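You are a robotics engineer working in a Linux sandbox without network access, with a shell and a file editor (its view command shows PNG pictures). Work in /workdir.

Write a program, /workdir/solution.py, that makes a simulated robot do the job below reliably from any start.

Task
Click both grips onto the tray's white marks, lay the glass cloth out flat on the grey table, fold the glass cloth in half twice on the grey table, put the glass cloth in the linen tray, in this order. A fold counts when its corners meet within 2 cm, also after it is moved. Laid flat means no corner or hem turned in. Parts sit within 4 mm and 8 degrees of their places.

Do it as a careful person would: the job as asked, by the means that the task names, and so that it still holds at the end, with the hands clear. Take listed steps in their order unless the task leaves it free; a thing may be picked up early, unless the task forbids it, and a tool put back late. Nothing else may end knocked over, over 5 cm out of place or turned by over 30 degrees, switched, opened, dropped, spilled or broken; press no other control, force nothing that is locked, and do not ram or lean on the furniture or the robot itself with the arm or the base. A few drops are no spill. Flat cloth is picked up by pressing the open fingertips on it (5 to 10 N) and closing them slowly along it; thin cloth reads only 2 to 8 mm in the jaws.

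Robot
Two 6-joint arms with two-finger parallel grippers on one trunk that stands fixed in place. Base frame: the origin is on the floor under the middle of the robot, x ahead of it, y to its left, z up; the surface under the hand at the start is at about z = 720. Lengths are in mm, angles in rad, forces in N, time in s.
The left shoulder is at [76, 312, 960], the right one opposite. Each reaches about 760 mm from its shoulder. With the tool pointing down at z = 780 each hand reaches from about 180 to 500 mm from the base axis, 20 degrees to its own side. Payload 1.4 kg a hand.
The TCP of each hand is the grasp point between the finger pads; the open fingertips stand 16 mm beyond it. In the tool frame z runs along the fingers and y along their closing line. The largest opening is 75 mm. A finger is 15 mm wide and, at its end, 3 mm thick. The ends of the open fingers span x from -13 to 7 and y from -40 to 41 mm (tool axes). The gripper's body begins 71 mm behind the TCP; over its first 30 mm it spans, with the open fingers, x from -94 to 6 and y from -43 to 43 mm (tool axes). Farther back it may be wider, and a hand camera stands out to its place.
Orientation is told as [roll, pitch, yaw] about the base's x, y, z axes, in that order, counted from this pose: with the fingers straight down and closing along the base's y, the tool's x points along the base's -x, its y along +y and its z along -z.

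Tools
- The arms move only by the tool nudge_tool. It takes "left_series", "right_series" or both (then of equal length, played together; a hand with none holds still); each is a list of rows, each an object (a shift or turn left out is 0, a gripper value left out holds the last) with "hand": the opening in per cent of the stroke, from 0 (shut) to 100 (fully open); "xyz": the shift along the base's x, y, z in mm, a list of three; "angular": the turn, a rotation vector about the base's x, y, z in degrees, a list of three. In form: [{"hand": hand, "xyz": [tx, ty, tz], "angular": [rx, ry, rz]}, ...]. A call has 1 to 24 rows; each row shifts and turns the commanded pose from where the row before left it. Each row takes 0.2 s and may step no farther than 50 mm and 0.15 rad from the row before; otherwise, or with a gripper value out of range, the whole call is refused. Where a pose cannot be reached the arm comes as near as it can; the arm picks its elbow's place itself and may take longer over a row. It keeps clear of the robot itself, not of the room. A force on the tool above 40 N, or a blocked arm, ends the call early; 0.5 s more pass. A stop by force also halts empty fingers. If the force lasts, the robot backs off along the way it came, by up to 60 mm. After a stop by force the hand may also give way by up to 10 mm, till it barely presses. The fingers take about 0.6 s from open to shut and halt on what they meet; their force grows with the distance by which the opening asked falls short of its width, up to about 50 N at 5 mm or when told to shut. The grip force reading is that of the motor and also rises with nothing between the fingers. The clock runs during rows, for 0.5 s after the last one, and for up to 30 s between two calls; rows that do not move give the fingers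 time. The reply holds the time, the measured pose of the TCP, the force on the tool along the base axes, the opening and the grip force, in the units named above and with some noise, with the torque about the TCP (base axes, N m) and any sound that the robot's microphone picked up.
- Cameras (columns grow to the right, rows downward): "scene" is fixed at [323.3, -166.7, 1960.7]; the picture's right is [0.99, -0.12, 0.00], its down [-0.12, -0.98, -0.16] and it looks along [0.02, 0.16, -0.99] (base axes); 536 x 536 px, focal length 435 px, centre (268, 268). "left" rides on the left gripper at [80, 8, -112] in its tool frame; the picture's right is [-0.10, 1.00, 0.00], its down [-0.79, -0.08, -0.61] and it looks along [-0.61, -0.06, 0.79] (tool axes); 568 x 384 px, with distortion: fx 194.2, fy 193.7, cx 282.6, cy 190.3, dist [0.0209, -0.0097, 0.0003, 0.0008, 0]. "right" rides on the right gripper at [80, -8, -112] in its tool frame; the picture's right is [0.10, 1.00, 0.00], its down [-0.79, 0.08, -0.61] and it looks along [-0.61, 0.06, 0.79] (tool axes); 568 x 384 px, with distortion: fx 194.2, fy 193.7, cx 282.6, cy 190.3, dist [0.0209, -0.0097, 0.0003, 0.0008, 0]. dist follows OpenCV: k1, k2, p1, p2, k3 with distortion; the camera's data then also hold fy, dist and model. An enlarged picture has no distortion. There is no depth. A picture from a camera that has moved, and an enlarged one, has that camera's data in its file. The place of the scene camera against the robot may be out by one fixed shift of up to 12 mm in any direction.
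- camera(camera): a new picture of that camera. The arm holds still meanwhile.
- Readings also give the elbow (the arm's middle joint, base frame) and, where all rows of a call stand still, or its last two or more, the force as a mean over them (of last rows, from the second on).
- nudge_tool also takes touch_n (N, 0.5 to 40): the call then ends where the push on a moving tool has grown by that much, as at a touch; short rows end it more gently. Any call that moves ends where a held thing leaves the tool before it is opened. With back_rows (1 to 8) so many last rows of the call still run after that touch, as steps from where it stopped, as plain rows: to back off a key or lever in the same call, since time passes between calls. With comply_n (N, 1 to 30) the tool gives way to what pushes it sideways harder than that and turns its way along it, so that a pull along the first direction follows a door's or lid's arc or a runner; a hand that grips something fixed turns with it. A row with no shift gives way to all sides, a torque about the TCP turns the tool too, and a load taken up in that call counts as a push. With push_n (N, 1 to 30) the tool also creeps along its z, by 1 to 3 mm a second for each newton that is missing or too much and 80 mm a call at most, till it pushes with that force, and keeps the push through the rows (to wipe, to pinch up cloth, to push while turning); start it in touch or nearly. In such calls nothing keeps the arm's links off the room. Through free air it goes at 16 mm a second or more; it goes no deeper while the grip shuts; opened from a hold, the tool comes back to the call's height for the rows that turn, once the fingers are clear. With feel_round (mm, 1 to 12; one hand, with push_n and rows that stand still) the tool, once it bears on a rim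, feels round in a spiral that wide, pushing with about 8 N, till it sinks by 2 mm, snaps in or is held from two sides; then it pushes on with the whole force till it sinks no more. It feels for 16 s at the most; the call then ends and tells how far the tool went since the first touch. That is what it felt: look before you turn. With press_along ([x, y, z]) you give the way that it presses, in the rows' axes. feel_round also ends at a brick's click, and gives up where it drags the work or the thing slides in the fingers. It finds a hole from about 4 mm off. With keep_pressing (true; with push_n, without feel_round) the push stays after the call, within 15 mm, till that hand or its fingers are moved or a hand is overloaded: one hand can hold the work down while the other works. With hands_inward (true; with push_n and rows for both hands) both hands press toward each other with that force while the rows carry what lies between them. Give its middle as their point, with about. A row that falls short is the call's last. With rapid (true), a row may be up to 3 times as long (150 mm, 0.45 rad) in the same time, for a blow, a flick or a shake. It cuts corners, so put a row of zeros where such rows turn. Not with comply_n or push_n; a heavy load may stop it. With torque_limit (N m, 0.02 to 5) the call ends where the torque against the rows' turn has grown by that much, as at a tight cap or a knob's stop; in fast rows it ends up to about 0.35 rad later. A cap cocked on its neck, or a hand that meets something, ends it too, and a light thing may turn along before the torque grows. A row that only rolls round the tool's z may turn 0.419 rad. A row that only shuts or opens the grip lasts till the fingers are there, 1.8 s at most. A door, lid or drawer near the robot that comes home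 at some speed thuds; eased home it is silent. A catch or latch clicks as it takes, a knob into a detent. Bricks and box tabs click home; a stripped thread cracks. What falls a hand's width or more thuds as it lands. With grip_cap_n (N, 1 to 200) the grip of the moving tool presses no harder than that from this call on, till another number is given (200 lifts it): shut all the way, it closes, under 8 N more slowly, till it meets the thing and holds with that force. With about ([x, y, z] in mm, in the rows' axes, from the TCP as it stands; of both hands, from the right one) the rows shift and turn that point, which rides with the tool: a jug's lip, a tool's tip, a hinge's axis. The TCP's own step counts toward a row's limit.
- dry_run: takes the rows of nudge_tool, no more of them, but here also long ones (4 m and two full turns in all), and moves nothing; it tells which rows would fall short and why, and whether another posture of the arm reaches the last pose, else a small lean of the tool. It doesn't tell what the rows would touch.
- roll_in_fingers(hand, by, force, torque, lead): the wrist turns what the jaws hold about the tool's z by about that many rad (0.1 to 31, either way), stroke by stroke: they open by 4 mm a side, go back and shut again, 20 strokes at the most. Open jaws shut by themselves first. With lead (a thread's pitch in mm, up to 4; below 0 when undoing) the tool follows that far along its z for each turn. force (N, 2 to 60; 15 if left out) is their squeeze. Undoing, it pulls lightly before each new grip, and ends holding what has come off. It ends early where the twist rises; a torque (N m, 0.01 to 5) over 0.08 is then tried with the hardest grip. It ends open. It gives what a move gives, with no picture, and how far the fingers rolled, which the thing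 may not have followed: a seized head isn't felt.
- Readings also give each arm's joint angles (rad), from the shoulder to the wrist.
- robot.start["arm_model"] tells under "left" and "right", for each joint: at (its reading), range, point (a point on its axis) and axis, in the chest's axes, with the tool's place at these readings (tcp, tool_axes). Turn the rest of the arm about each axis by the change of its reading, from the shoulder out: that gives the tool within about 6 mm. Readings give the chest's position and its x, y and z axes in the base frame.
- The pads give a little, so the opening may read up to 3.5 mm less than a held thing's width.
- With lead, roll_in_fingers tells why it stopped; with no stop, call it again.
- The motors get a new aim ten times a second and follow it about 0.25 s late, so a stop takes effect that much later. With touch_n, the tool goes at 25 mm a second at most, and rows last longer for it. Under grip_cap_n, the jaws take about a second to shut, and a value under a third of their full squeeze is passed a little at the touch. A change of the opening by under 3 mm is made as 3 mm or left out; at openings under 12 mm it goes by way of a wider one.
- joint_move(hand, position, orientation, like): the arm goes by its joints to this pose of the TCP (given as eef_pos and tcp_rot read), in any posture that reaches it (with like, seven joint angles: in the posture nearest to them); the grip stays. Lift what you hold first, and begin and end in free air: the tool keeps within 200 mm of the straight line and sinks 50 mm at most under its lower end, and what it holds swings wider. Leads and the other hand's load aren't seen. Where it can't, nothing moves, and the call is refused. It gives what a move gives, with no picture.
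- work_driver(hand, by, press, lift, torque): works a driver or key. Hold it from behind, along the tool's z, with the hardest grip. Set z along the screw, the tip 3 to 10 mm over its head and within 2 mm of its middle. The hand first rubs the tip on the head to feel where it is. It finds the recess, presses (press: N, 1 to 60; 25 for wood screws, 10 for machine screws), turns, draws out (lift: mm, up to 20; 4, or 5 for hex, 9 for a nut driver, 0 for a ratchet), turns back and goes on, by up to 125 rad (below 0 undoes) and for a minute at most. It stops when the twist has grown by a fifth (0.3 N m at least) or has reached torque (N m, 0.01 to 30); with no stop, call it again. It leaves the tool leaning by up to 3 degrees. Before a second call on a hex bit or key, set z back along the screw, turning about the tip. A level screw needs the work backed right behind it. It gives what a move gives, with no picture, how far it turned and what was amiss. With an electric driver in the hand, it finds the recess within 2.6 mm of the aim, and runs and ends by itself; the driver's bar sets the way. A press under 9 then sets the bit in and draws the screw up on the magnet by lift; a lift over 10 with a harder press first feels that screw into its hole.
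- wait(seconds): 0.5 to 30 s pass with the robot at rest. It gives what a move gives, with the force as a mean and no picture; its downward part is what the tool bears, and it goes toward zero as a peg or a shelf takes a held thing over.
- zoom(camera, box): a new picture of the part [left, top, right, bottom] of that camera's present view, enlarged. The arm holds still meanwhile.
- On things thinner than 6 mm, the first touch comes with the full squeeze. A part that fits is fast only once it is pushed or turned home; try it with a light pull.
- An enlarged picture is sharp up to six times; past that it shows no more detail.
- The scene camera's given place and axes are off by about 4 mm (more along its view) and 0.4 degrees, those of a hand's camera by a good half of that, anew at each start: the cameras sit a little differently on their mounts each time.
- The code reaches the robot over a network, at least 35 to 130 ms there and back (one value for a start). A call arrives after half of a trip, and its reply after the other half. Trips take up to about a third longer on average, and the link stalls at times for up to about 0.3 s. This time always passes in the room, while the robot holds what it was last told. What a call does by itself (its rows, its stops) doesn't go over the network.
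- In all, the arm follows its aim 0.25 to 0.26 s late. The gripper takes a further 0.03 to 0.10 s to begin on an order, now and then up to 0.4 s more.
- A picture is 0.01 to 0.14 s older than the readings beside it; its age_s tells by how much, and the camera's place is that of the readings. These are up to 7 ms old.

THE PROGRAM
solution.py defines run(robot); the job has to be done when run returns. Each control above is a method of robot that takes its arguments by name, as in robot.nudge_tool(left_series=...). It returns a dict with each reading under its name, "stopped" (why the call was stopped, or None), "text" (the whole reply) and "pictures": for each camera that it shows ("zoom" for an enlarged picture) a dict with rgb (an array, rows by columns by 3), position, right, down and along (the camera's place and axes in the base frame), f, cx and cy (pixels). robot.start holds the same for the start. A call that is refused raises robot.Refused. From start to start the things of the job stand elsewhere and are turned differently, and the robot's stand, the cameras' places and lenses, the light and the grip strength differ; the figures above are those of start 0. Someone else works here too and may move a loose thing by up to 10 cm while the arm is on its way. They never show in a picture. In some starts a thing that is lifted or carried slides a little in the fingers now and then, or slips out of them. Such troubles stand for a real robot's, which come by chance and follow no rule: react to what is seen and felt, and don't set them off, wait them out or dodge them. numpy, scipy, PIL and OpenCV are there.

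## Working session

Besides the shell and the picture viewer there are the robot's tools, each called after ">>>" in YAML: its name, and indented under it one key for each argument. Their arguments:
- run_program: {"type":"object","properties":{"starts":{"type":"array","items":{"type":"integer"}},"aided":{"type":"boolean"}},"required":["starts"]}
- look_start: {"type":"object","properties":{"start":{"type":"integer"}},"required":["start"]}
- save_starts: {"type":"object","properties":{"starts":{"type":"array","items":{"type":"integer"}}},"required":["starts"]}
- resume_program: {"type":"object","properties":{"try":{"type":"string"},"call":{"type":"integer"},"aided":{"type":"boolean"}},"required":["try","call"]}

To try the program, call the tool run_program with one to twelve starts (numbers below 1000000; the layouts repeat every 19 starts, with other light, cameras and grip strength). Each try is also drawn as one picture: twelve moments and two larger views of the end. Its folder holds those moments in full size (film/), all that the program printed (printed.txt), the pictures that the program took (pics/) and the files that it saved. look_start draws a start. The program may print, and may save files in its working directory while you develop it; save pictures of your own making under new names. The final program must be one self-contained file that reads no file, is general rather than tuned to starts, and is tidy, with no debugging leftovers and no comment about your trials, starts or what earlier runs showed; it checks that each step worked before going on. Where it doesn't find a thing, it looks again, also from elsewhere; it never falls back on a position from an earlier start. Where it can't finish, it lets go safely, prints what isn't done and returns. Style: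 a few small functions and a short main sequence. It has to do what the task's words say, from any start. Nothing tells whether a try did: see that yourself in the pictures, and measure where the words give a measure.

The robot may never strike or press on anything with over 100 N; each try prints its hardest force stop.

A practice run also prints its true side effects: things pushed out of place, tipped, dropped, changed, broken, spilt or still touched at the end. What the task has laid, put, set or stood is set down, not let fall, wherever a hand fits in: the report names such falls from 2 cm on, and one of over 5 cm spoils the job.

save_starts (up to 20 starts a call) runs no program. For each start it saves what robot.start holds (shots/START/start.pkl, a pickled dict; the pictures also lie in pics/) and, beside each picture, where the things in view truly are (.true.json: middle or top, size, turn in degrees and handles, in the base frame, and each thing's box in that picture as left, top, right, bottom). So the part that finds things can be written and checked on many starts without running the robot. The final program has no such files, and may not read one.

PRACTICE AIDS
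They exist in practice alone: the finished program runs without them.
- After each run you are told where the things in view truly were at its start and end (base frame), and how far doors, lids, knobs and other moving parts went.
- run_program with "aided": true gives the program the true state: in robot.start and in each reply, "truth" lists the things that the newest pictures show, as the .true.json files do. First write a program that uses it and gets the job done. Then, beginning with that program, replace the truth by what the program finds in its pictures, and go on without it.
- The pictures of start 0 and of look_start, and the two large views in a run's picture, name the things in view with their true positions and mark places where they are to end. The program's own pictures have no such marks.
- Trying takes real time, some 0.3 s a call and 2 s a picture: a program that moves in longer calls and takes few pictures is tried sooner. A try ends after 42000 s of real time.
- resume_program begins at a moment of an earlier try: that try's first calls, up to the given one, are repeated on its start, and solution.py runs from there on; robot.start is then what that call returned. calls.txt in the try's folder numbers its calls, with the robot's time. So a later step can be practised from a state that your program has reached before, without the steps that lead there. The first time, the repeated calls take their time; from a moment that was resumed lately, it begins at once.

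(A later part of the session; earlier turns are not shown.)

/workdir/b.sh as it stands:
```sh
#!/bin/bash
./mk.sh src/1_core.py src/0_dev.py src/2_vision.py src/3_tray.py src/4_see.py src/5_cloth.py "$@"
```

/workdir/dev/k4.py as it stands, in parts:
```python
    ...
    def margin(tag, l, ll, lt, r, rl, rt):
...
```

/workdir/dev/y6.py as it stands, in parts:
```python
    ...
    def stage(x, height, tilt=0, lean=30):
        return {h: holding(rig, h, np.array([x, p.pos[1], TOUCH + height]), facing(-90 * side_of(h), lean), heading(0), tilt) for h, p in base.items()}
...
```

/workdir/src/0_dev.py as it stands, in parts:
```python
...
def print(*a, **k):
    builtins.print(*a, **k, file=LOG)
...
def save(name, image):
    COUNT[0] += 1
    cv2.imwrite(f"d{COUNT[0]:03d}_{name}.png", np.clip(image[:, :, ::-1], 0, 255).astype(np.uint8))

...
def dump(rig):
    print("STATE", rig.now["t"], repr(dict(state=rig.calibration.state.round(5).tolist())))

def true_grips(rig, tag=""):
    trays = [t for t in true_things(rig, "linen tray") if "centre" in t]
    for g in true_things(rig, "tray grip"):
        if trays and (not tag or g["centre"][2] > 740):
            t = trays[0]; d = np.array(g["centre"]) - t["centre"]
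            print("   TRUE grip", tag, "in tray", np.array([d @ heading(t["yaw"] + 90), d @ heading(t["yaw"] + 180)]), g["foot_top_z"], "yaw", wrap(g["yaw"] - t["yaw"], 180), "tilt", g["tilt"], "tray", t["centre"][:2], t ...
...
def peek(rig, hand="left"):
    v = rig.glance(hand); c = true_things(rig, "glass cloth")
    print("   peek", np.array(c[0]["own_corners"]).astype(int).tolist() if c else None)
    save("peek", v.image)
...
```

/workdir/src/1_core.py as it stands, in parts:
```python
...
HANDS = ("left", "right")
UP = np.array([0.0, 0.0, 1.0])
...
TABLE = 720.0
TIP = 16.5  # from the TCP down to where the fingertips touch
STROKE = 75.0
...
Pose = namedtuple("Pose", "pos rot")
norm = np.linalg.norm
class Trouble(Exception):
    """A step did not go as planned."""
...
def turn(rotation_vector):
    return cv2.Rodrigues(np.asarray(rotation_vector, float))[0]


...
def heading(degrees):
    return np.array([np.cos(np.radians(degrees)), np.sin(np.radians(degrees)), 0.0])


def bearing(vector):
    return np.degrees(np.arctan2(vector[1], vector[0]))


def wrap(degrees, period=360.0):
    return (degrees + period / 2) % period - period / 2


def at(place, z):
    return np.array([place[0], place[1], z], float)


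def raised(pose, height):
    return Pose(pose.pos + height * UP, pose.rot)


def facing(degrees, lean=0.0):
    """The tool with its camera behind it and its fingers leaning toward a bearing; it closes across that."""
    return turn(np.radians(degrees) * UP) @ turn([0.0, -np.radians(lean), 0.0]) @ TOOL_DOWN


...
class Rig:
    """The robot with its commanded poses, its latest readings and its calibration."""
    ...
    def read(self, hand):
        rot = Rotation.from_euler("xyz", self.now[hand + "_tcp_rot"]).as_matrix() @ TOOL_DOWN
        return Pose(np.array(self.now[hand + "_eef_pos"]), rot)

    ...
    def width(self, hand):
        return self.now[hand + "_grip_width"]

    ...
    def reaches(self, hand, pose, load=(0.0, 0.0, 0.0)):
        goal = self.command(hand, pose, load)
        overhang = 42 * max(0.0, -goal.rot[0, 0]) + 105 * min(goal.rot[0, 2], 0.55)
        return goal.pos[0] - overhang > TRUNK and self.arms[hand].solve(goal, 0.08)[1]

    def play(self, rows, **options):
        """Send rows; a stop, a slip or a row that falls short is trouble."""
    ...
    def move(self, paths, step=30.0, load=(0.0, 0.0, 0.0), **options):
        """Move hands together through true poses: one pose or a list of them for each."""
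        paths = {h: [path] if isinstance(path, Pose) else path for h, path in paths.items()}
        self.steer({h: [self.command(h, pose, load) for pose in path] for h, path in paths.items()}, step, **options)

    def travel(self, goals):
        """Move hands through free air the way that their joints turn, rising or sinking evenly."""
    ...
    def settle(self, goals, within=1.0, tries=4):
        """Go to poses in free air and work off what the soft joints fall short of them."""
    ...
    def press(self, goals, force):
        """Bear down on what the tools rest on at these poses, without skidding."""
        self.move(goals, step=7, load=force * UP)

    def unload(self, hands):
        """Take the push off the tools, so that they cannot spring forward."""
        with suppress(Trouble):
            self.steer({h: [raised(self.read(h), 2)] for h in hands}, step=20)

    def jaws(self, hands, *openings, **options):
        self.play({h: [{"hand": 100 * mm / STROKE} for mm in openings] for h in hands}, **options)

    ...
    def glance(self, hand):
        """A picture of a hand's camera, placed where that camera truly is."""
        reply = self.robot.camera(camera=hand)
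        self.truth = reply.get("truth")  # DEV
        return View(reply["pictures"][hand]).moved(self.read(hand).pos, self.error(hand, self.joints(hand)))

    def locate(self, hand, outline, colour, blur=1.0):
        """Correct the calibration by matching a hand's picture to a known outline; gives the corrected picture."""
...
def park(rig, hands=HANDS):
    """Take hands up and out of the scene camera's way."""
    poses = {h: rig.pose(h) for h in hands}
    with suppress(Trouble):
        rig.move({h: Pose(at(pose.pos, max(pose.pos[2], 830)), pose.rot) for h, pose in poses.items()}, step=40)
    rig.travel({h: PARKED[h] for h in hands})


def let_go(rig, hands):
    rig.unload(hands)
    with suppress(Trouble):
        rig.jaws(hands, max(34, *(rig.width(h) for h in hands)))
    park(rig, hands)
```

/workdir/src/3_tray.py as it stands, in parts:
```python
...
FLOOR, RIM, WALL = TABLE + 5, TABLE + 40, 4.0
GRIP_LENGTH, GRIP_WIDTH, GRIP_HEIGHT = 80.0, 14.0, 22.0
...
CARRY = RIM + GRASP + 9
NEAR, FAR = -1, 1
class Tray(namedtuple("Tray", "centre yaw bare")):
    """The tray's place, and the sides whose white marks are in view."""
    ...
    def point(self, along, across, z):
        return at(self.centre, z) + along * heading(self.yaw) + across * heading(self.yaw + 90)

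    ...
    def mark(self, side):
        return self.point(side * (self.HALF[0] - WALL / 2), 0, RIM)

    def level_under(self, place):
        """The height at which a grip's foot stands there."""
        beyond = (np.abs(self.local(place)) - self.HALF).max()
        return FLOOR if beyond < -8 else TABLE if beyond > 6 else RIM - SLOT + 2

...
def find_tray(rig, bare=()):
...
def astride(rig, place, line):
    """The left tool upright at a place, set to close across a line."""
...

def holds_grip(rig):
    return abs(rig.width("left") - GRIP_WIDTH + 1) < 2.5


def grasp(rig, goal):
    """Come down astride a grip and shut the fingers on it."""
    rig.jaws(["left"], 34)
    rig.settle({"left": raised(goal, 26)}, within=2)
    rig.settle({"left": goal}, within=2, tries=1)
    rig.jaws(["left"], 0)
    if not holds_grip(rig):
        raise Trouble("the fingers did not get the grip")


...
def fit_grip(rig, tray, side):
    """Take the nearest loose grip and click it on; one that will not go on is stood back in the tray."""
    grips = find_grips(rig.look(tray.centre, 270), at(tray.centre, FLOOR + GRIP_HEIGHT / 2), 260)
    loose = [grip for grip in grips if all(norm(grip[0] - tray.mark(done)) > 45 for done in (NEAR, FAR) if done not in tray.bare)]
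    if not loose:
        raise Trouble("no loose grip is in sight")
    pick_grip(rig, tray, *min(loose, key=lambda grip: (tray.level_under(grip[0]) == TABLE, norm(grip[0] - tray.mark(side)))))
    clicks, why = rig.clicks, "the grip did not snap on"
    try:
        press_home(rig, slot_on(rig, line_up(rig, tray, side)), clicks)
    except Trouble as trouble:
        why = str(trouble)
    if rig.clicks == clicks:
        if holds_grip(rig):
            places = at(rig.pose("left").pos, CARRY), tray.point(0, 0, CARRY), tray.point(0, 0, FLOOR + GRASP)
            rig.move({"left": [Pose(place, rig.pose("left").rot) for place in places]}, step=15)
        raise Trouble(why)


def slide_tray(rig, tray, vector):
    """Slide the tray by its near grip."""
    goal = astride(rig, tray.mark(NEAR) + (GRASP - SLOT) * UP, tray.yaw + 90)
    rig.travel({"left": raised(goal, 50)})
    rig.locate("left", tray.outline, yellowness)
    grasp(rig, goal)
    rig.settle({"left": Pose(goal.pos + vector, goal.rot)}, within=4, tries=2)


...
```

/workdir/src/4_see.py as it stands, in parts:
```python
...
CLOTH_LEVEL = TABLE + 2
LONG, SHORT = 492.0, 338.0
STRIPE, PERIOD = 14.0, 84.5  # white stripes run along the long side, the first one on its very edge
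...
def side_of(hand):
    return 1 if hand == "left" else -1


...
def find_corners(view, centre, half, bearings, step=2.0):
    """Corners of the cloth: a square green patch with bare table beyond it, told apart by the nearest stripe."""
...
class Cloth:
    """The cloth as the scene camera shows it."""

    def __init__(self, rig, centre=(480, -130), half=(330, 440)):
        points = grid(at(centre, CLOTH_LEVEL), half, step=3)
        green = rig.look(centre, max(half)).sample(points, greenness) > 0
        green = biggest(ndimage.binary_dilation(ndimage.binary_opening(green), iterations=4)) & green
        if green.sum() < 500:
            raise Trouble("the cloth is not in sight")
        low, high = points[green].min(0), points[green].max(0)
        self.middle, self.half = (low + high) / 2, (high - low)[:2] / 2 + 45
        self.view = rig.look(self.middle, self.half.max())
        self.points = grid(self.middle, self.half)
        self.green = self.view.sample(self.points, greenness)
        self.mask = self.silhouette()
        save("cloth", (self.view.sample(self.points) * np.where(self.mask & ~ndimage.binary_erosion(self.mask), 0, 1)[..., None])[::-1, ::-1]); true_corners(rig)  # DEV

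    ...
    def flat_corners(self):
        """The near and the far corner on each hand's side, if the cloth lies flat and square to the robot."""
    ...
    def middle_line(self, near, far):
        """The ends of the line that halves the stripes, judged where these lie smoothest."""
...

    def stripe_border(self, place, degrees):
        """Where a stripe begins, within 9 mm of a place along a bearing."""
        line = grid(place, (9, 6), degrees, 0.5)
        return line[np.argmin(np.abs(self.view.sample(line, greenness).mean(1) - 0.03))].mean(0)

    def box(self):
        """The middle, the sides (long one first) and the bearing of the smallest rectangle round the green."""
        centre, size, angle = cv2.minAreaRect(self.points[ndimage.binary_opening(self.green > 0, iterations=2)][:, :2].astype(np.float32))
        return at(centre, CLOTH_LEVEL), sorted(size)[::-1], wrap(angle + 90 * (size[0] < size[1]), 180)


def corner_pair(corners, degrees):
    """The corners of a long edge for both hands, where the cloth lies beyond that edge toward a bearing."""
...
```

View /workdir/m.png

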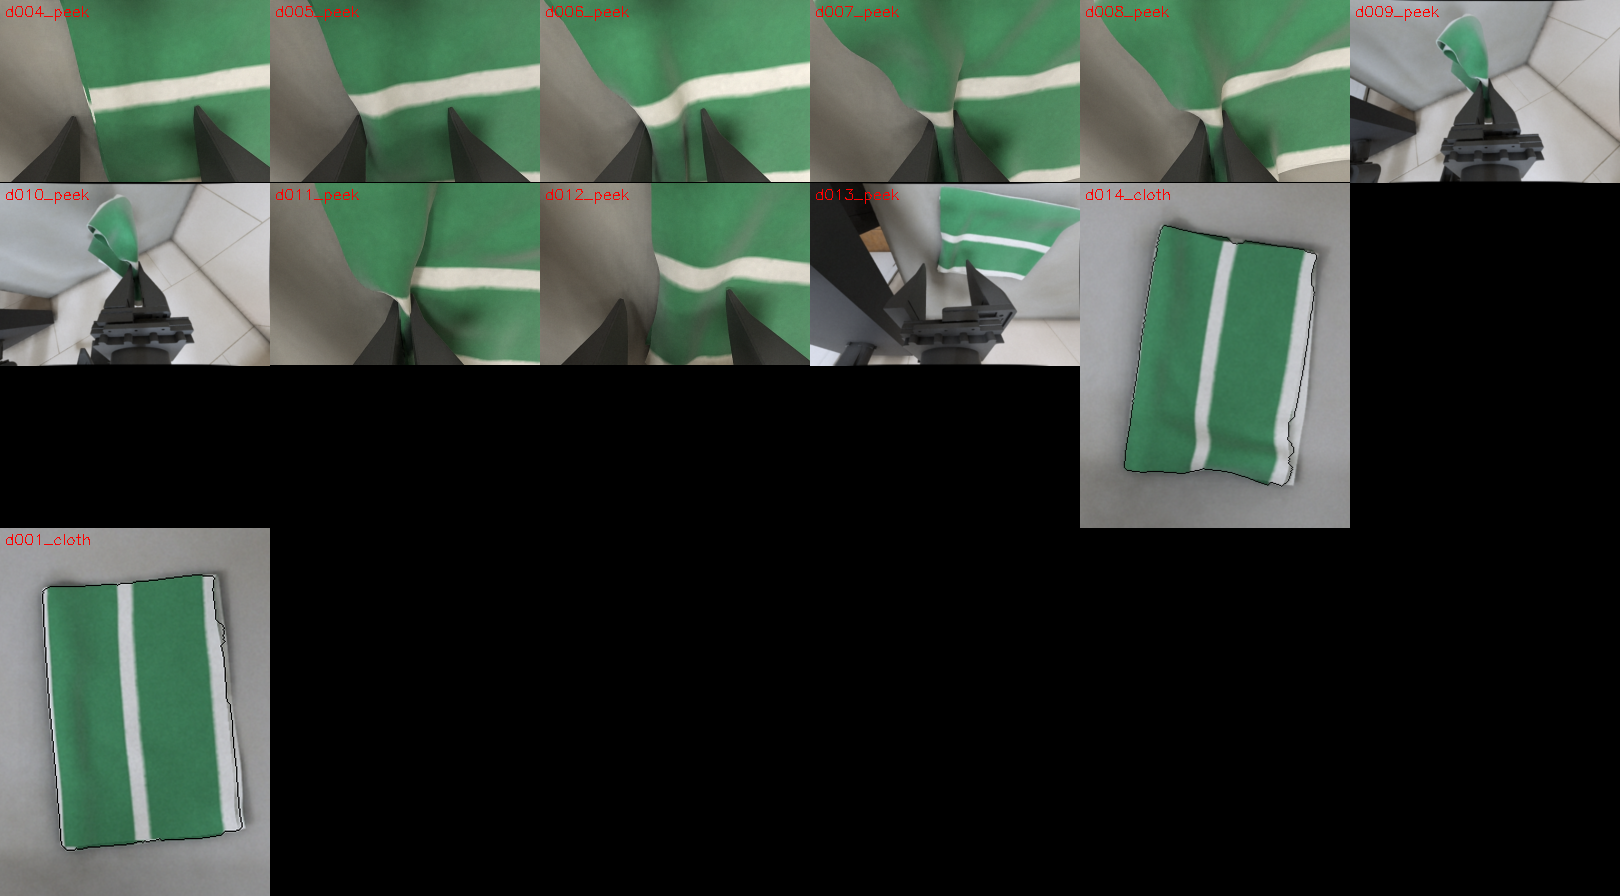

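```bash
cd /workdir && cp -r src src_old4
python3 - <<'E'
s=open('src/3_tray.py').read()
i=s.index('def slide_tray'); 
s=s[:i]+'''def slide_tray(rig, tray, shift):
    """Slide the tray straight ahead or back by its left wall."""
    goal = astride(rig, tray.point(-50, Tray.HALF[1] - WALL / 2, RIM + 4), tray.yaw)
    rig.jaws(["left"], 34)
    rig.travel({"left": raised(goal, 60)})
    rig.locate("left", tray.outline, yellowness)
    grasp(rig, goal, WALL)
    rig.settle({"left": Pose(goal.pos + shift * heading(0), goal.rot)}, within=4, tries=2)


def shift_needed(rig, tray, side, margin):
    """How far ahead the tray has to go for a mark to be within reach by a margin."""
    for shift in range(0, 200, 5):
        with suppress(Trouble):
            astride(rig, at(tray.mark(side), CARRY) + side * (margin - shift) * heading(0), tray.yaw + 90)
            return -side * shift
    raise Trouble("the tray is out of reach")


def fit_grips(rig):
    """Click on the near grip and then the far one. The tray is slid so that each mark is within reach, and put back."""
    bare, shifted = [NEAR, FAR], 0.0
    for _ in range(14):
        try:
            tray = find_tray(rig, bare)
            true_grips(rig)  # DEV
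            shift = shift_needed(rig, tray, bare[0], 12) and shift_needed(rig, tray, bare[0], 25) if bare else -shifted
            if shift:
                slide_tray(rig, tray, shift)
                shifted += shift
            elif bare:
                fit_grip(rig, tray, bare[0])
                bare.pop(0)
            else:
                return
        except Trouble as trouble:
            print(f"Looking again: {trouble}.")
        let_go(rig, ["left"])
    raise Trouble("the grips would not go on")
'''
s=s.replace('''def holds_grip(rig):
    return abs(rig.width("left") - GRIP_WIDTH + 1) < 2.5


def grasp(rig, goal):
    """Come down astride a grip and shut the fingers on it."""''','''def holds(rig, width):
    return abs(rig.width("left") - width + 1) < 2.5


def grasp(rig, goal, width):
    """Come down astride a thing of that width and shut the fingers on it."""''')
s=s.replace('''    if not holds_grip(rig):
        raise Trouble("the fingers did not get the grip")''','''    if not holds(rig, width):
        raise Trouble("the fingers did not get hold")''')
s=s.replace('    grasp(rig, goal)\n    rig.move({"left": Pose(at(centre, CARRY)','    grasp(rig, goal, GRIP_WIDTH)\n    rig.move({"left": Pose(at(centre, CARRY)')
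s=s.replace('if holds_grip(rig):','if holds(rig, GRIP_WIDTH):')
s=s.replace('''    def level_under(self, place):''','''    def right_edge(self):
        return min(self.point(end * self.HALF[0], -self.HALF[1], 0)[1] for end in (NEAR, FAR))

    def level_under(self, place):''')
open('src/3_tray.py','w').write(s)
E
cat > src/5_cloth.py <<'E'


# ---------------------------------------------------------------- taking hold of the cloth

TOUCH = TABLE + TIP  # the TCP's height when the fingertips stand on the table
PINCH = 34.0  # the opening with which a corner's pinch begins
INSET = (23.0, 11.0)  # from a corner to its pinch: along the long edge, and inward
NEAR_EDGE = 315.0  # where the spread cloth is to begin, clear of the trunk


def sight_tray(rig, tray):
    """Learn both arms' errors from the tray, in postures like those for the cloth."""
    for hand in HANDS:
        for across, z, degrees, lean in ((-190, 880, 40, 25), (-170, 830, 15, 30)):
            place = tray.point(-110, across, z)
            rig.travel({hand: holding(rig, hand, np.r_[max(place[0], 335), place[1:]], facing(degrees, lean))})
            rig.locate(hand, tray.outline, yellowness)
        park(rig, [hand])


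def leaning(rig, hand, place, degrees, leans=(20, 27, 34, 41, 47, 10, 0, -10)):
    """The tool at a place with the first lean that reaches it."""
    for lean in leans:
        pose = Pose(place, facing(degrees, lean))
        if rig.reaches(hand, pose) and rig.reaches(hand, pose, 12 * UP) and rig.reaches(hand, raised(pose, 90)):
            return pose
    raise Trouble("a place on the cloth is out of reach")


def tilted(rot, way, degrees):
    """A tool's orientation with the wrist tipped along a level way."""
    return turn(np.radians(degrees) * np.cross(UP, way)) @ rot


def holding(rig, hand, place, rot, way=heading(180)):
    """The pose at a place, tilted along a way or leant as little as the reach needs."""
    for tilt, lean in sorted(product(range(-42, 46, 7), range(-25, 46, 5)), key=lambda change: 2 * change[0] ** 2 + change[1] ** 2):
        pose = Pose(place, tilted(rot, way, tilt) @ turn([0.0, -np.radians(lean), 0.0]))
        if rig.reaches(hand, pose):
            if tilt or lean: print("      holding", hand, place, tilt, lean)  # DEV
            return pose
    raise Trouble("a place for the cloth is out of reach")


def through(*stages):
    return {h: [stage[h] for stage in stages] for h in stages[0]}


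def gather(rig, goals, force):
    """Shut the pressing fingers slowly."""
    for _ in range(6):
        with suppress(Trouble):  # a call may end as the cloth shifts under the fingers
            rig.press(goals, force)
            return rig.jaws(list(goals), *np.arange(max(rig.width(h) for h in goals) - 7, 11.5, -7), 0)
    raise Trouble("the fingers would not shut")


def pinch(rig, goals, layers=1, force=10):
    """Press the open fingertips on the cloth, gather it between them and lift it a little."""
    rig.settle({h: raised(goal, 9) for h, goal in goals.items()}, within=1.1)
    rig.move({h: raised(goal, 1) for h, goal in goals.items()}, step=8)
    before = {h: rig.pose(h) for h in goals}  # DEV
    gather(rig, goals, force)
    for h in goals: print("   pinch", h, "off", before[h].pos - goals[h].pos, rig.pose(h).pos - goals[h].pos, "tilt", np.degrees([before[h].rot[2, 1], rig.pose(h).rot[2, 1]]), "F", rig.now[h + "_contact_force"][2], "w", rig.width(h))  # DEV
    rig.move({h: [goal, raised(goal, 25)] for h, goal in goals.items()}, step=15)
    print("   widths", [rig.width(h) for h in goals])  # DEV
    if min(rig.width(h) for h in goals) < 1.9 * layers - 1.1:
        raise Trouble("a pinch did not take")


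def approach(rig, cloth, goals, opening):
    """Come over a cloth that lies level, and match the hands' pictures to it."""
    rig.jaws(list(goals), opening)
    rig.travel({h: holding(rig, h, goal.pos + 120 * UP, goal.rot) for h, goal in goals.items()})
    for hand in goals:
        rig.locate(hand, cloth.outline, greenness)
    rig.move({h: raised(goal, 50) for h, goal in goals.items()})
    for hand in goals:
        rig.locate(hand, cloth.outline, greenness)


def corner_pose(rig, hand, corner):
    place = corner.place - side_of(corner.hand) * INSET[0] * heading(corner.inward + 90) + INSET[1] * heading(corner.inward)
    return leaning(rig, hand, at(place, TOUCH), corner.inward)


def pinch_corners(rig, corners):
    """Pinch a corner with each of the given hands, after a close look at it."""
    rig.jaws(list(corners), PINCH)
    above = {h: corner_pose(rig, h, corner) for h, corner in corners.items()}
    rig.travel({h: raised(pose, 90) for h, pose in above.items()})
    rig.move({h: raised(pose, 60) for h, pose in above.items()})
    goals = {}
    for hand, corner in corners.items():
        view = rig.glance(hand)
        seen = find_corners(view, corner.place, 90, corner.inward + np.arange(-12, 13, 3), step=1.0)
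        print("   close", hand, [(round(float(k.score), 2), (k.place - corner.place)[:2].round(1).tolist(), int(k.inward), k.hand, k.hemmed) for k in seen]); save("close", view.image)  # DEV
        seen = [other for other in seen if other[3:] == corner[3:] and norm(other.place - corner.place) < 30]
        if not seen:
            raise Trouble("the corner is no longer there")
        goals[hand] = corner_pose(rig, hand, seen[0])
    pinch(rig, goals)


def release(rig, goals, outward, pleat=21.0, sweep=0.0):
    """Open the fingers just over the table while they move outward, so that the pinched pleat falls flat."""
    rig.move({h: raised(goal, 5) for h, goal in goals.items()}, step=10)
    rows = {h: [{"hand": 100 * 2 * pleat * share / STROKE, "xyz": (pleat / 3 * outward[h]).tolist()} for share in (1 / 3, 2 / 3, 1)] + [{}] for h in goals}
    rig.aim.update({h: Pose(rig.aim[h].pos + pleat * outward[h], rig.aim[h].rot) for h in goals})
    rig.play(rows)
    rig.move({h: [holding(rig, h, goal.pos + (pleat + sweep) * outward[h] + height * UP, goal.rot) for height in (6, 55)] for h, goal in goals.items()}, step=15)
    park(rig, list(goals))


# ---------------------------------------------------------------- spreading

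def draw_out(rig, hand, corner, target):
    """Draw a corner low over the table to another place."""
    pinch_corners(rig, {hand: corner})
    end = leaning(rig, hand, at(target, TOUCH), 0)
    rig.move({hand: raised(end, 12)}, step=20)
    release(rig, {hand: end}, {hand: side_of(corner.hand) * heading(90)})


def tighten(rig, stage, span, most):
    """Draw the hands apart till the cloth holds them back; gives the span that keeps it just taut."""
    for span in np.arange(span + 12, most, 12):
        rig.move(stage(span), step=10)
        reached = (rig.pose("left").pos - rig.pose("right").pos)[1]
        if span - reached > 14:
            break
    print("   span", span, round(reached, 1))  # DEV
    return reached + 5


def hang_and_lay(rig, corners, middle):
    """Lift the cloth by two corners till it hangs free, and draw it down over the table."""
    pinch_corners(rig, corners)

    def both(x, z, lean, span):
        return {h: Pose(np.array([x, middle + side_of(h) * span / 2, z]), facing(0, lean)) for h in HANDS}

    high, end, span = TOUCH + SHORT, NEAR_EDGE + INSET[1], LONG - 2 * INSET[0] - PINCH - 30
    far = next(x for x in range(int(end + SHORT + 60), 400, -10) if all(rig.reaches(h, pose) for h, pose in both(x + 8, high, 82, span).items()))
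    rig.move(through(both(430, TOUCH + 170, 45, span - 20), both(540, high, 68, span), both(far, high, 82, span)), step=25)
    span = tighten(rig, lambda span: both(far, high, 82, span), span, LONG - 20)
    rig.move(through(both(end + 40, TOUCH + 25, 28, span), both(end, TOUCH + 8, 15, span)), step=20)
    release(rig, both(end, TOUCH, 15, span), {h: side_of(h) * heading(90) for h in HANDS})


def spread_further(rig, cloth, middle):
    """Take one step toward a flat cloth."""
    corners = corner_pair(cloth.corners(), 0)
    if not corners:
        raise Trouble("no two corners lie open")
    left = corners["left"]
    if norm(left.place - corners["right"].place) < 300:
        target = left.place + 130 * heading(left.inward + 135)
        draw_out(rig, "right", left, (max(target[0], 350), target[1]))
    else:
        hang_and_lay(rig, corners, middle)


# ---------------------------------------------------------------- folding

def line_pose(rig, hand, end, inward, degrees):
    """The pinch at one end of a line, as near to that end as the arm gets."""
    for inset in (14, 22, 30, 38):
        with suppress(Trouble):
            return leaning(rig, hand, at(end + inset * inward, TOUCH), degrees)
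    raise Trouble("the cloth's middle is out of reach")


def first_fold(rig, cloth, flat, tray_edge):
    """Lift the line across the stripes till both halves hang together, and draw them down to the left.

    The hands stand one behind the other, so the near one pinches first and leans aside."""
    near, far = cloth.middle_line(*(flat["left"] + flat["right"]) / 2)
    line, way, opening = bearing(far - near), heading(90), 60.0
    left, right = line_pose(rig, "left", near, heading(line), line), line_pose(rig, "right", far, -heading(line), line)
    rig.travel({"right": Pose(np.array([540.0, far[1] - 215, 870.0]), facing(0, 25))})
    approach(rig, cloth, {"left": left}, opening)
    pinch(rig, {"left": left})
    rig.move({"left": holding(rig, "left", left.pos + 12 * UP, tilted(facing(line, 14), way, 35), way)}, step=15)
    approach(rig, cloth, {"right": right}, opening)
    pinch(rig, {"right": right})
    rots, span = {"left": facing(0, 14), "right": turn(np.radians(-line) * UP) @ right.rot}, norm(left.pos - right.pos) + 4

    def both(centre, height):
        share = min(height / 245, 1.0)
        tilts = {"left": 15 + 37 * share, "right": -26 * share}
        return {h: holding(rig, h, at(centre - side_of(h) * span / 2 * heading(0), TOUCH + height), tilted(rots[h], way, tilts[h]), way) for h in HANDS}

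    end = np.array([455.0, np.clip(tray_edge - 60, 0, 60), 0.0])
    rig.move(through(both((left.pos + right.pos) / 2, 140), both(end - 200 * way, 260), both(end - 320 * way, 245)), step=20)
    peek(rig)  # DEV
    rig.move(through(*(both(end - back * way, height) for back, height in ((270, 202), (210, 190), (130, 115), (22, 22), (0, 9)))), step=15)
    peek(rig)  # DEV
    release(rig, both(end, 3), dict.fromkeys(HANDS, way), 28)


def sweep_pose(rig, hand, place, inward, roll, leans):
    """The tool astride an edge, with its outer finger lower so that it runs along the table under all layers."""
    goal = leaning(rig, hand, at(place, TOUCH + 1), inward - 90 * side_of(hand), leans)
    return Pose(goal.pos, tilted(goal.rot, -heading(inward), roll))


def far_corner(rig, hand, near, guess):
    """The strip's far corner on a hand's side, as that hand's camera shows it."""
    view = rig.glance(hand)
    seen = [corner for corner in find_corners(view, guess, 130, near.inward + 180 + np.arange(-18, 19, 3), step=1.0) if corner.hand != hand]
    print("   far", hand, [(round(float(k.score), 2), k.place[:2].round(1).tolist(), int(k.inward), k.hand, k.hemmed) for k in seen]); save("peek", view.image)  # DEV
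    if not seen:
        raise Trouble("the strip's far corner is not in sight")
    return seen[0].place + (seen[0].hemmed - (not near.hemmed)) * STRIPE * heading(seen[0].inward)


def second_fold(rig, cloth):
    """Sweep up both layers at the strip's near corners, lay them on the far ones and pat their hem down."""
    near = corner_pair(cloth.corners(), 0)
    if not near:
        raise Trouble("the strip's corners are not in sight")
    inset = {"left": -25.0, "right": 20.0}

    def along_edge(ends):
        line = bearing(ends["left"] - ends["right"]) - 90
        return line, {h: at(ends[h], TOUCH) + inset[h] * heading(line + 90) for h in HANDS}

    def both(forward, height, taut=0.0):
        return {h: holding(rig, h, places[h] + forward * heading(line) + taut * side_of(h) * heading(line + 90) + height * UP, facing(line - 90 * side_of(h), 20)) for h in HANDS}

    line, places = along_edge({h: corner.place for h, corner in near.items()})
    goals = {h: sweep_pose(rig, h, places[h] + 19 * heading(line), line, 3, (20, 27, 10)) for h in HANDS}
    approach(rig, cloth, goals, 52)
    pinch(rig, goals, layers=2)
    rig.move(through(both(9, 60, 2), both(4, 195, 2), both(4, 125, 2), both(44, 115, 2)), step=15)
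    line, places = along_edge({h: far_corner(rig, h, near[h], at(places[h] + 180 * heading(line), CLOTH_LEVEL)) for h in HANDS})
    rig.move(through(both(-94, 85), both(-66, 45)), step=15)
    rig.settle(both(-54, 14), within=2, tries=2)
    peek(rig, "right")  # DEV
    rig.jaws(HANDS, 14, 30, 30)
    rig.move(through(both(0, 12), both(0, 35)), step=10)
    peek(rig, "right")  # DEV
    rig.jaws(HANDS, 0)
    rig.move(through(both(-18, 35), both(-16, 20), both(-9, 8)), step=10)
    rig.press(both(-7, 3), 5)
    rig.move(through(both(-7, 8), both(-7, 60)), step=10)
    park(rig)


# ---------------------------------------------------------------- putting it away

def swivel(rig, cloth, target):
    """Turn the folded cloth under the right hand's open fingertips, till its loose corners are toward the robot."""
    centre, _, line = cloth.box()
    line = wrap(line - 45, 180) + 45
    path = [leaning(rig, "right", at(centre, TOUCH + 4) + share * at(target - centre[:2], 0), (1 - share) * line, (0, 10, 20)) for share in np.linspace(0, 1, 5)]
    approach(rig, cloth, {"right": path[0]}, 72)
    rig.settle({"right": raised(path[0], 11)}, within=1.5)
    rig.press({"right": path[0]}, 5)
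    rig.move({"right": path[1:]}, step=12, load=5 * UP)
    rig.unload(["right"])
    rig.move({"right": raised(rig.pose("right"), 40)}, step=15)
    park(rig, ["right"])


def stow(rig, cloth, tray):
    """Sweep up all four layers at their loose end, let them hang, and draw them down into the tray."""
    centre, size, line = cloth.box()
    way = heading(line)
    goal = sweep_pose(rig, "left", centre - (size[0] / 2 - 29) * way + 12 * heading(line - 90), line, 4.5, (0, 10, 20))
    rig.travel({"right": Pose(np.array([340.0, -335.0, 1020.0]), facing(0, 28))})
    approach(rig, cloth, {"left": goal}, STROKE)
    pinch(rig, {"left": goal}, layers=4, force=13)
    peek(rig)  # DEV

    def carried(place, degrees, tilt):
        return holding(rig, "left", place, tilted(turn(np.radians(degrees - line) * UP) @ goal.rot, -heading(degrees), tilt))

    def over(along, height, tilt):
        return carried(tray.point(along, -8, FLOOR + TIP + height), tray.yaw, tilt)

    rig.move({"left": [carried(goal.pos + 35 * way + 100 * UP, line, 5), carried(goal.pos + 130 * way + 265 * UP, line, 15), over(60, 270, 15), over(125, 255, 15)]}, step=20)
    peek(rig)  # DEV
    rig.move({"left": [over(120, 200, 15), over(82, 170, 10), over(-48, 30, 0), over(-78, 10, -4)]}, step=15)
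    peek(rig)  # DEV
    release(rig, {"left": over(-78, 3, -4)}, {"left": -heading(tray.yaw)}, 28)
E
cat > src/6_main.py <<'E'


# ---------------------------------------------------------------- the job

def fold_and_stow(rig):
    """Look at the cloth and take the step that its shape calls for, till it lies folded in the tray."""
    sight_tray(rig, find_tray(rig))
    folds = 0
    for _ in range(9):
        try:
            tray, cloth = find_tray(rig), Cloth(rig)
            dump(rig)  # DEV
            centre, size, line = cloth.box()
            print("   box", centre, np.array(size), round(line, 1), "folds", folds)  # DEV
            if folds == 2 and np.abs(np.array(size) - (250, 152)).max() < 25:
                if tray.level_under(centre) == FLOOR:
                    return
                if abs(line) > 20:
                    swivel(rig, cloth, np.array([430.0, min(tray.right_edge() - 110, -15)]))
                else:
                    stow(rig, cloth, tray)
            elif folds and np.abs(np.array(size) - (318, 250)).max() < 25:
                folds = 2
                second_fold(rig, cloth)
            elif flat := cloth.flat_corners():
                folds = 1
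                first_fold(rig, cloth, flat, tray.right_edge())
            else:
                if folds: raise SystemError  # DEV
                folds = 0
                spread_further(rig, cloth, min(-100, tray.right_edge() - 283))
        except Trouble as trouble:
            print(f"Looking again: {trouble}.")
            let_go(rig, HANDS)
        except SystemError: break  # DEV
    raise Trouble("the cloth is not folded in the tray")


def run(robot):
    rig = Rig(robot)
    try:
        park(rig)
        fit_grips(rig)
        fold_and_stow(rig)
    except Trouble as trouble:
        builtins.print("FAILED", trouble)  # DEV
        let_go(rig, HANDS)
E
python3 - <<'E'
s=open('/workdir/src/4_see.py').read()
i=s.index('    def stripe_border'); j=s.index('    def box(self)')
s=s[:i]+s[j:]
s=s.replace('def __init__(self, rig, centre=(480, -130), half=(330, 440)):','def __init__(self, rig, centre=(480, -20), half=(330, 540)):')
open('/workdir/src/4_see.py','w').write(s)
E
./b.sh src/6_main.py
```

```text
built
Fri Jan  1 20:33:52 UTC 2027
```

>>> run_program:
  starts: [0,9,17,3,5,12]
  aided: true

```text
start 0: the program ran to its end; ended at 296 s after 238 calls; force stops 0; side effects: none; picture: runs/064_start0/film.png
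truly, at the start (base frame, mm): linen tray middle [442.0, 261.0, 740.0], turned -90.0 degrees; tray grip middle [393.0, 281.0, 736.0], turned -90.0 degrees; tray grip middle [492.0, 241.0, 736.0], turned -90.0 degrees; glass cloth middle [489.0, -268.0, 738.0], its own corners [[434.0, -154.0, 721.0], [576.0, -178.0, 721.0], [482.0, -300.0, 743.0], [325.0, -360.0, 722.0]], 30% lying open; grey table top [597.0, -61.0, 720.0], turned -90.0 degrees; linen tray top [442.0, 261.0, 725.0], turned 0.0 degrees
truly, at the end (base frame, mm): linen tray middle [434.0, 260.0, 740.0], turned -90.0 degrees; tray grip middle [271.0, 261.0, 759.0], turned -90.0 degrees; tray grip middle [597.0, 259.0, 759.0], turned -90.0 degrees; glass cloth middle [476.0, -127.0, 721.0], its own corners [[323.0, 114.0, 721.0], [630.0, 122.0, 721.0], [646.0, -371.0, 721.0], [323.0, -370.0, 721.0]], 96% lying open; grey table top [597.0, -61.0, 720.0], turned -90.0 degrees; linen tray top [434.0, 260.0, 725.0], turned 0.0 degrees
FAILED the cloth is not folded in the tray

start 9: the program ran to its end; ended at 506 s after 365 calls; force stops 0; side effects: none; picture: runs/064_start9/film.png
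truly, at the start (base frame, mm): linen tray middle [505.0, 218.0, 740.0], turned -92.0 degrees; tray grip middle [456.0, 240.0, 736.0], turned -92.0 degrees; tray grip middle [555.0, 196.0, 736.0], turned -92.0 degrees; glass cloth middle [539.0, -318.0, 738.0], its own corners [[484.0, -204.0, 721.0], [626.0, -228.0, 721.0], [532.0, -350.0, 743.0], [375.0, -410.0, 722.0]], 30% lying open; grey table top [647.0, -111.0, 720.0], turned -90.0 degrees; linen tray top [505.0, 218.0, 725.0], turned -2.0 degrees
truly, at the end (base frame, mm): linen tray middle [504.0, 224.0, 740.0], turned -91.0 degrees; tray grip middle [341.0, 228.0, 759.0], turned -92.0 degrees; tray grip middle [667.0, 220.0, 759.0], turned -92.0 degrees; glass cloth middle [389.0, -60.0, 721.0], its own corners [[238.0, -163.0, 706.0], [566.0, -153.0, 722.0], [546.0, -195.0, 721.0], [233.0, -188.0, 710.0]], 52% lying open; grey table top [647.0, -111.0, 720.0], turned -90.0 degrees; linen tray top [504.0, 224.0, 725.0], turned -1.0 degrees
FAILED the cloth is not folded in the tray

start 17: the program ran to its end; ended at 464 s after 357 calls; force stops 0; side effects: none; picture: runs/064_start17/film.png
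truly, at the start (base frame, mm): linen tray middle [397.0, 372.0, 740.0], turned -91.0 degrees; tray grip middle [348.0, 393.0, 736.0], turned -91.0 degrees; tray grip middle [447.0, 351.0, 736.0], turned -91.0 degrees; glass cloth middle [439.0, -168.0, 738.0], its own corners [[384.0, -54.0, 721.0], [526.0, -78.0, 721.0], [432.0, -200.0, 743.0], [275.0, -260.0, 722.0]], 30% lying open; grey table top [547.0, 39.0, 720.0], turned -90.0 degrees; linen tray top [397.0, 372.0, 725.0], turned -1.0 degrees
truly, at the end (base frame, mm): linen tray middle [394.0, 378.0, 740.0], turned -91.0 degrees; tray grip middle [231.0, 382.0, 759.0], turned -91.0 degrees; tray grip middle [557.0, 374.0, 759.0], turned -91.0 degrees; glass cloth middle [475.0, -95.0, 721.0], its own corners [[297.0, 129.0, 721.0], [626.0, 153.0, 721.0], [645.0, -339.0, 721.0], [358.0, -278.0, 723.0]], 97% lying open; grey table top [547.0, 39.0, 720.0], turned -90.0 degrees; linen tray top [394.0, 378.0, 725.0], turned -1.0 degrees
FAILED the cloth is not folded in the tray

start 3: the program ran to its end; ended at 288 s after 239 calls; force stops 0; side effects: none; picture: runs/064_start3/film.png
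truly, at the start (base frame, mm): linen tray middle [454.0, 299.0, 740.0], turned -93.0 degrees; tray grip middle [405.0, 321.0, 736.0], turned -93.0 degrees; tray grip middle [503.0, 276.0, 736.0], turned -93.0 degrees; glass cloth middle [489.0, -218.0, 738.0], its own corners [[434.0, -104.0, 721.0], [576.0, -128.0, 721.0], [482.0, -250.0, 743.0], [325.0, -310.0, 722.0]], 30% lying open; grey table top [597.0, -11.0, 720.0], turned -90.0 degrees; linen tray top [454.0, 299.0, 725.0], turned -3.0 degrees
truly, at the end (base frame, mm): linen tray middle [441.0, 304.0, 740.0], turned -93.0 degrees; tray grip middle [278.0, 311.0, 759.0], turned -93.0 degrees; tray grip middle [604.0, 296.0, 759.0], turned -93.0 degrees; glass cloth middle [459.0, -38.0, 722.0], its own corners [[279.0, -146.0, 721.0], [613.0, -144.0, 721.0], [643.0, -152.0, 721.0], [311.0, -168.0, 723.0]], 52% lying open; grey table top [597.0, -11.0, 720.0], turned -90.0 degrees; linen tray top [441.0, 304.0, 725.0], turned -3.0 degrees
FAILED the cloth is not folded in the tray

start 5: the program ran to its end; ended at 257 s after 233 calls; force stops 0; side effects: none; picture: runs/064_start5/film.png
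truly, at the start (base frame, mm): linen tray middle [447.0, 250.0, 740.0], turned -99.0 degrees; tray grip middle [401.0, 278.0, 736.0], turned -99.0 degrees; tray grip middle [493.0, 222.0, 736.0], turned -99.0 degrees; glass cloth middle [489.0, -268.0, 738.0], its own corners [[434.0, -154.0, 721.0], [576.0, -178.0, 721.0], [482.0, -300.0, 743.0], [325.0, -360.0, 722.0]], 30% lying open; grey table top [597.0, -61.0, 720.0], turned -90.0 degrees; linen tray top [447.0, 250.0, 725.0], turned -9.0 degrees
truly, at the end (base frame, mm): linen tray middle [440.0, 253.0, 740.0], turned -98.0 degrees; tray grip middle [278.0, 278.0, 759.0], turned -98.0 degrees; tray grip middle [601.0, 229.0, 759.0], turned -98.0 degrees; glass cloth middle [473.0, -217.0, 733.0], its own corners [[402.0, 15.0, 728.0], [579.0, -109.0, 721.0], [487.0, -292.0, 729.0], [320.0, -362.0, 722.0]], 46% lying open; grey table top [597.0, -61.0, 720.0], turned -90.0 degrees; linen tray top [440.0, 253.0, 725.0], turned -8.0 degrees
FAILED the cloth is not folded in the tray

start 12: the program ran to its end; ended at 356 s after 284 calls; force stops 1, the hardest at 40 N; side effects: glass cloth on the floor; picture: runs/064_start12/film.png
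truly, at the start (base frame, mm): linen tray middle [499.0, 259.0, 740.0], turned -95.0 degrees; tray grip middle [451.0, 283.0, 736.0], turned -95.0 degrees; tray grip middle [547.0, 234.0, 736.0], turned -95.0 degrees; glass cloth middle [539.0, -268.0, 738.0], its own corners [[484.0, -154.0, 721.0], [626.0, -178.0, 721.0], [532.0, -300.0, 743.0], [375.0, -360.0, 722.0]], 30% lying open; grey table top [647.0, -61.0, 720.0], turned -90.0 degrees; linen tray top [499.0, 259.0, 725.0], turned -5.0 degrees
truly, at the end (base frame, mm): linen tray middle [490.0, 266.0, 740.0], turned -94.0 degrees; tray grip middle [328.0, 278.0, 759.0], turned -95.0 degrees; tray grip middle [653.0, 253.0, 759.0], turned -94.0 degrees; glass cloth middle [196.0, 229.0, 28.0], its own corners [[131.0, 218.0, 11.0], [306.0, 379.0, 1.0], [281.0, 363.0, 4.0], [102.0, 226.0, 16.0]], 22% lying open; grey table top [647.0, -61.0, 720.0], turned -90.0 degrees; linen tray top [490.0, 266.0, 725.0], turned -4.0 degrees
FAILED the cloth is not folded in the tray
```

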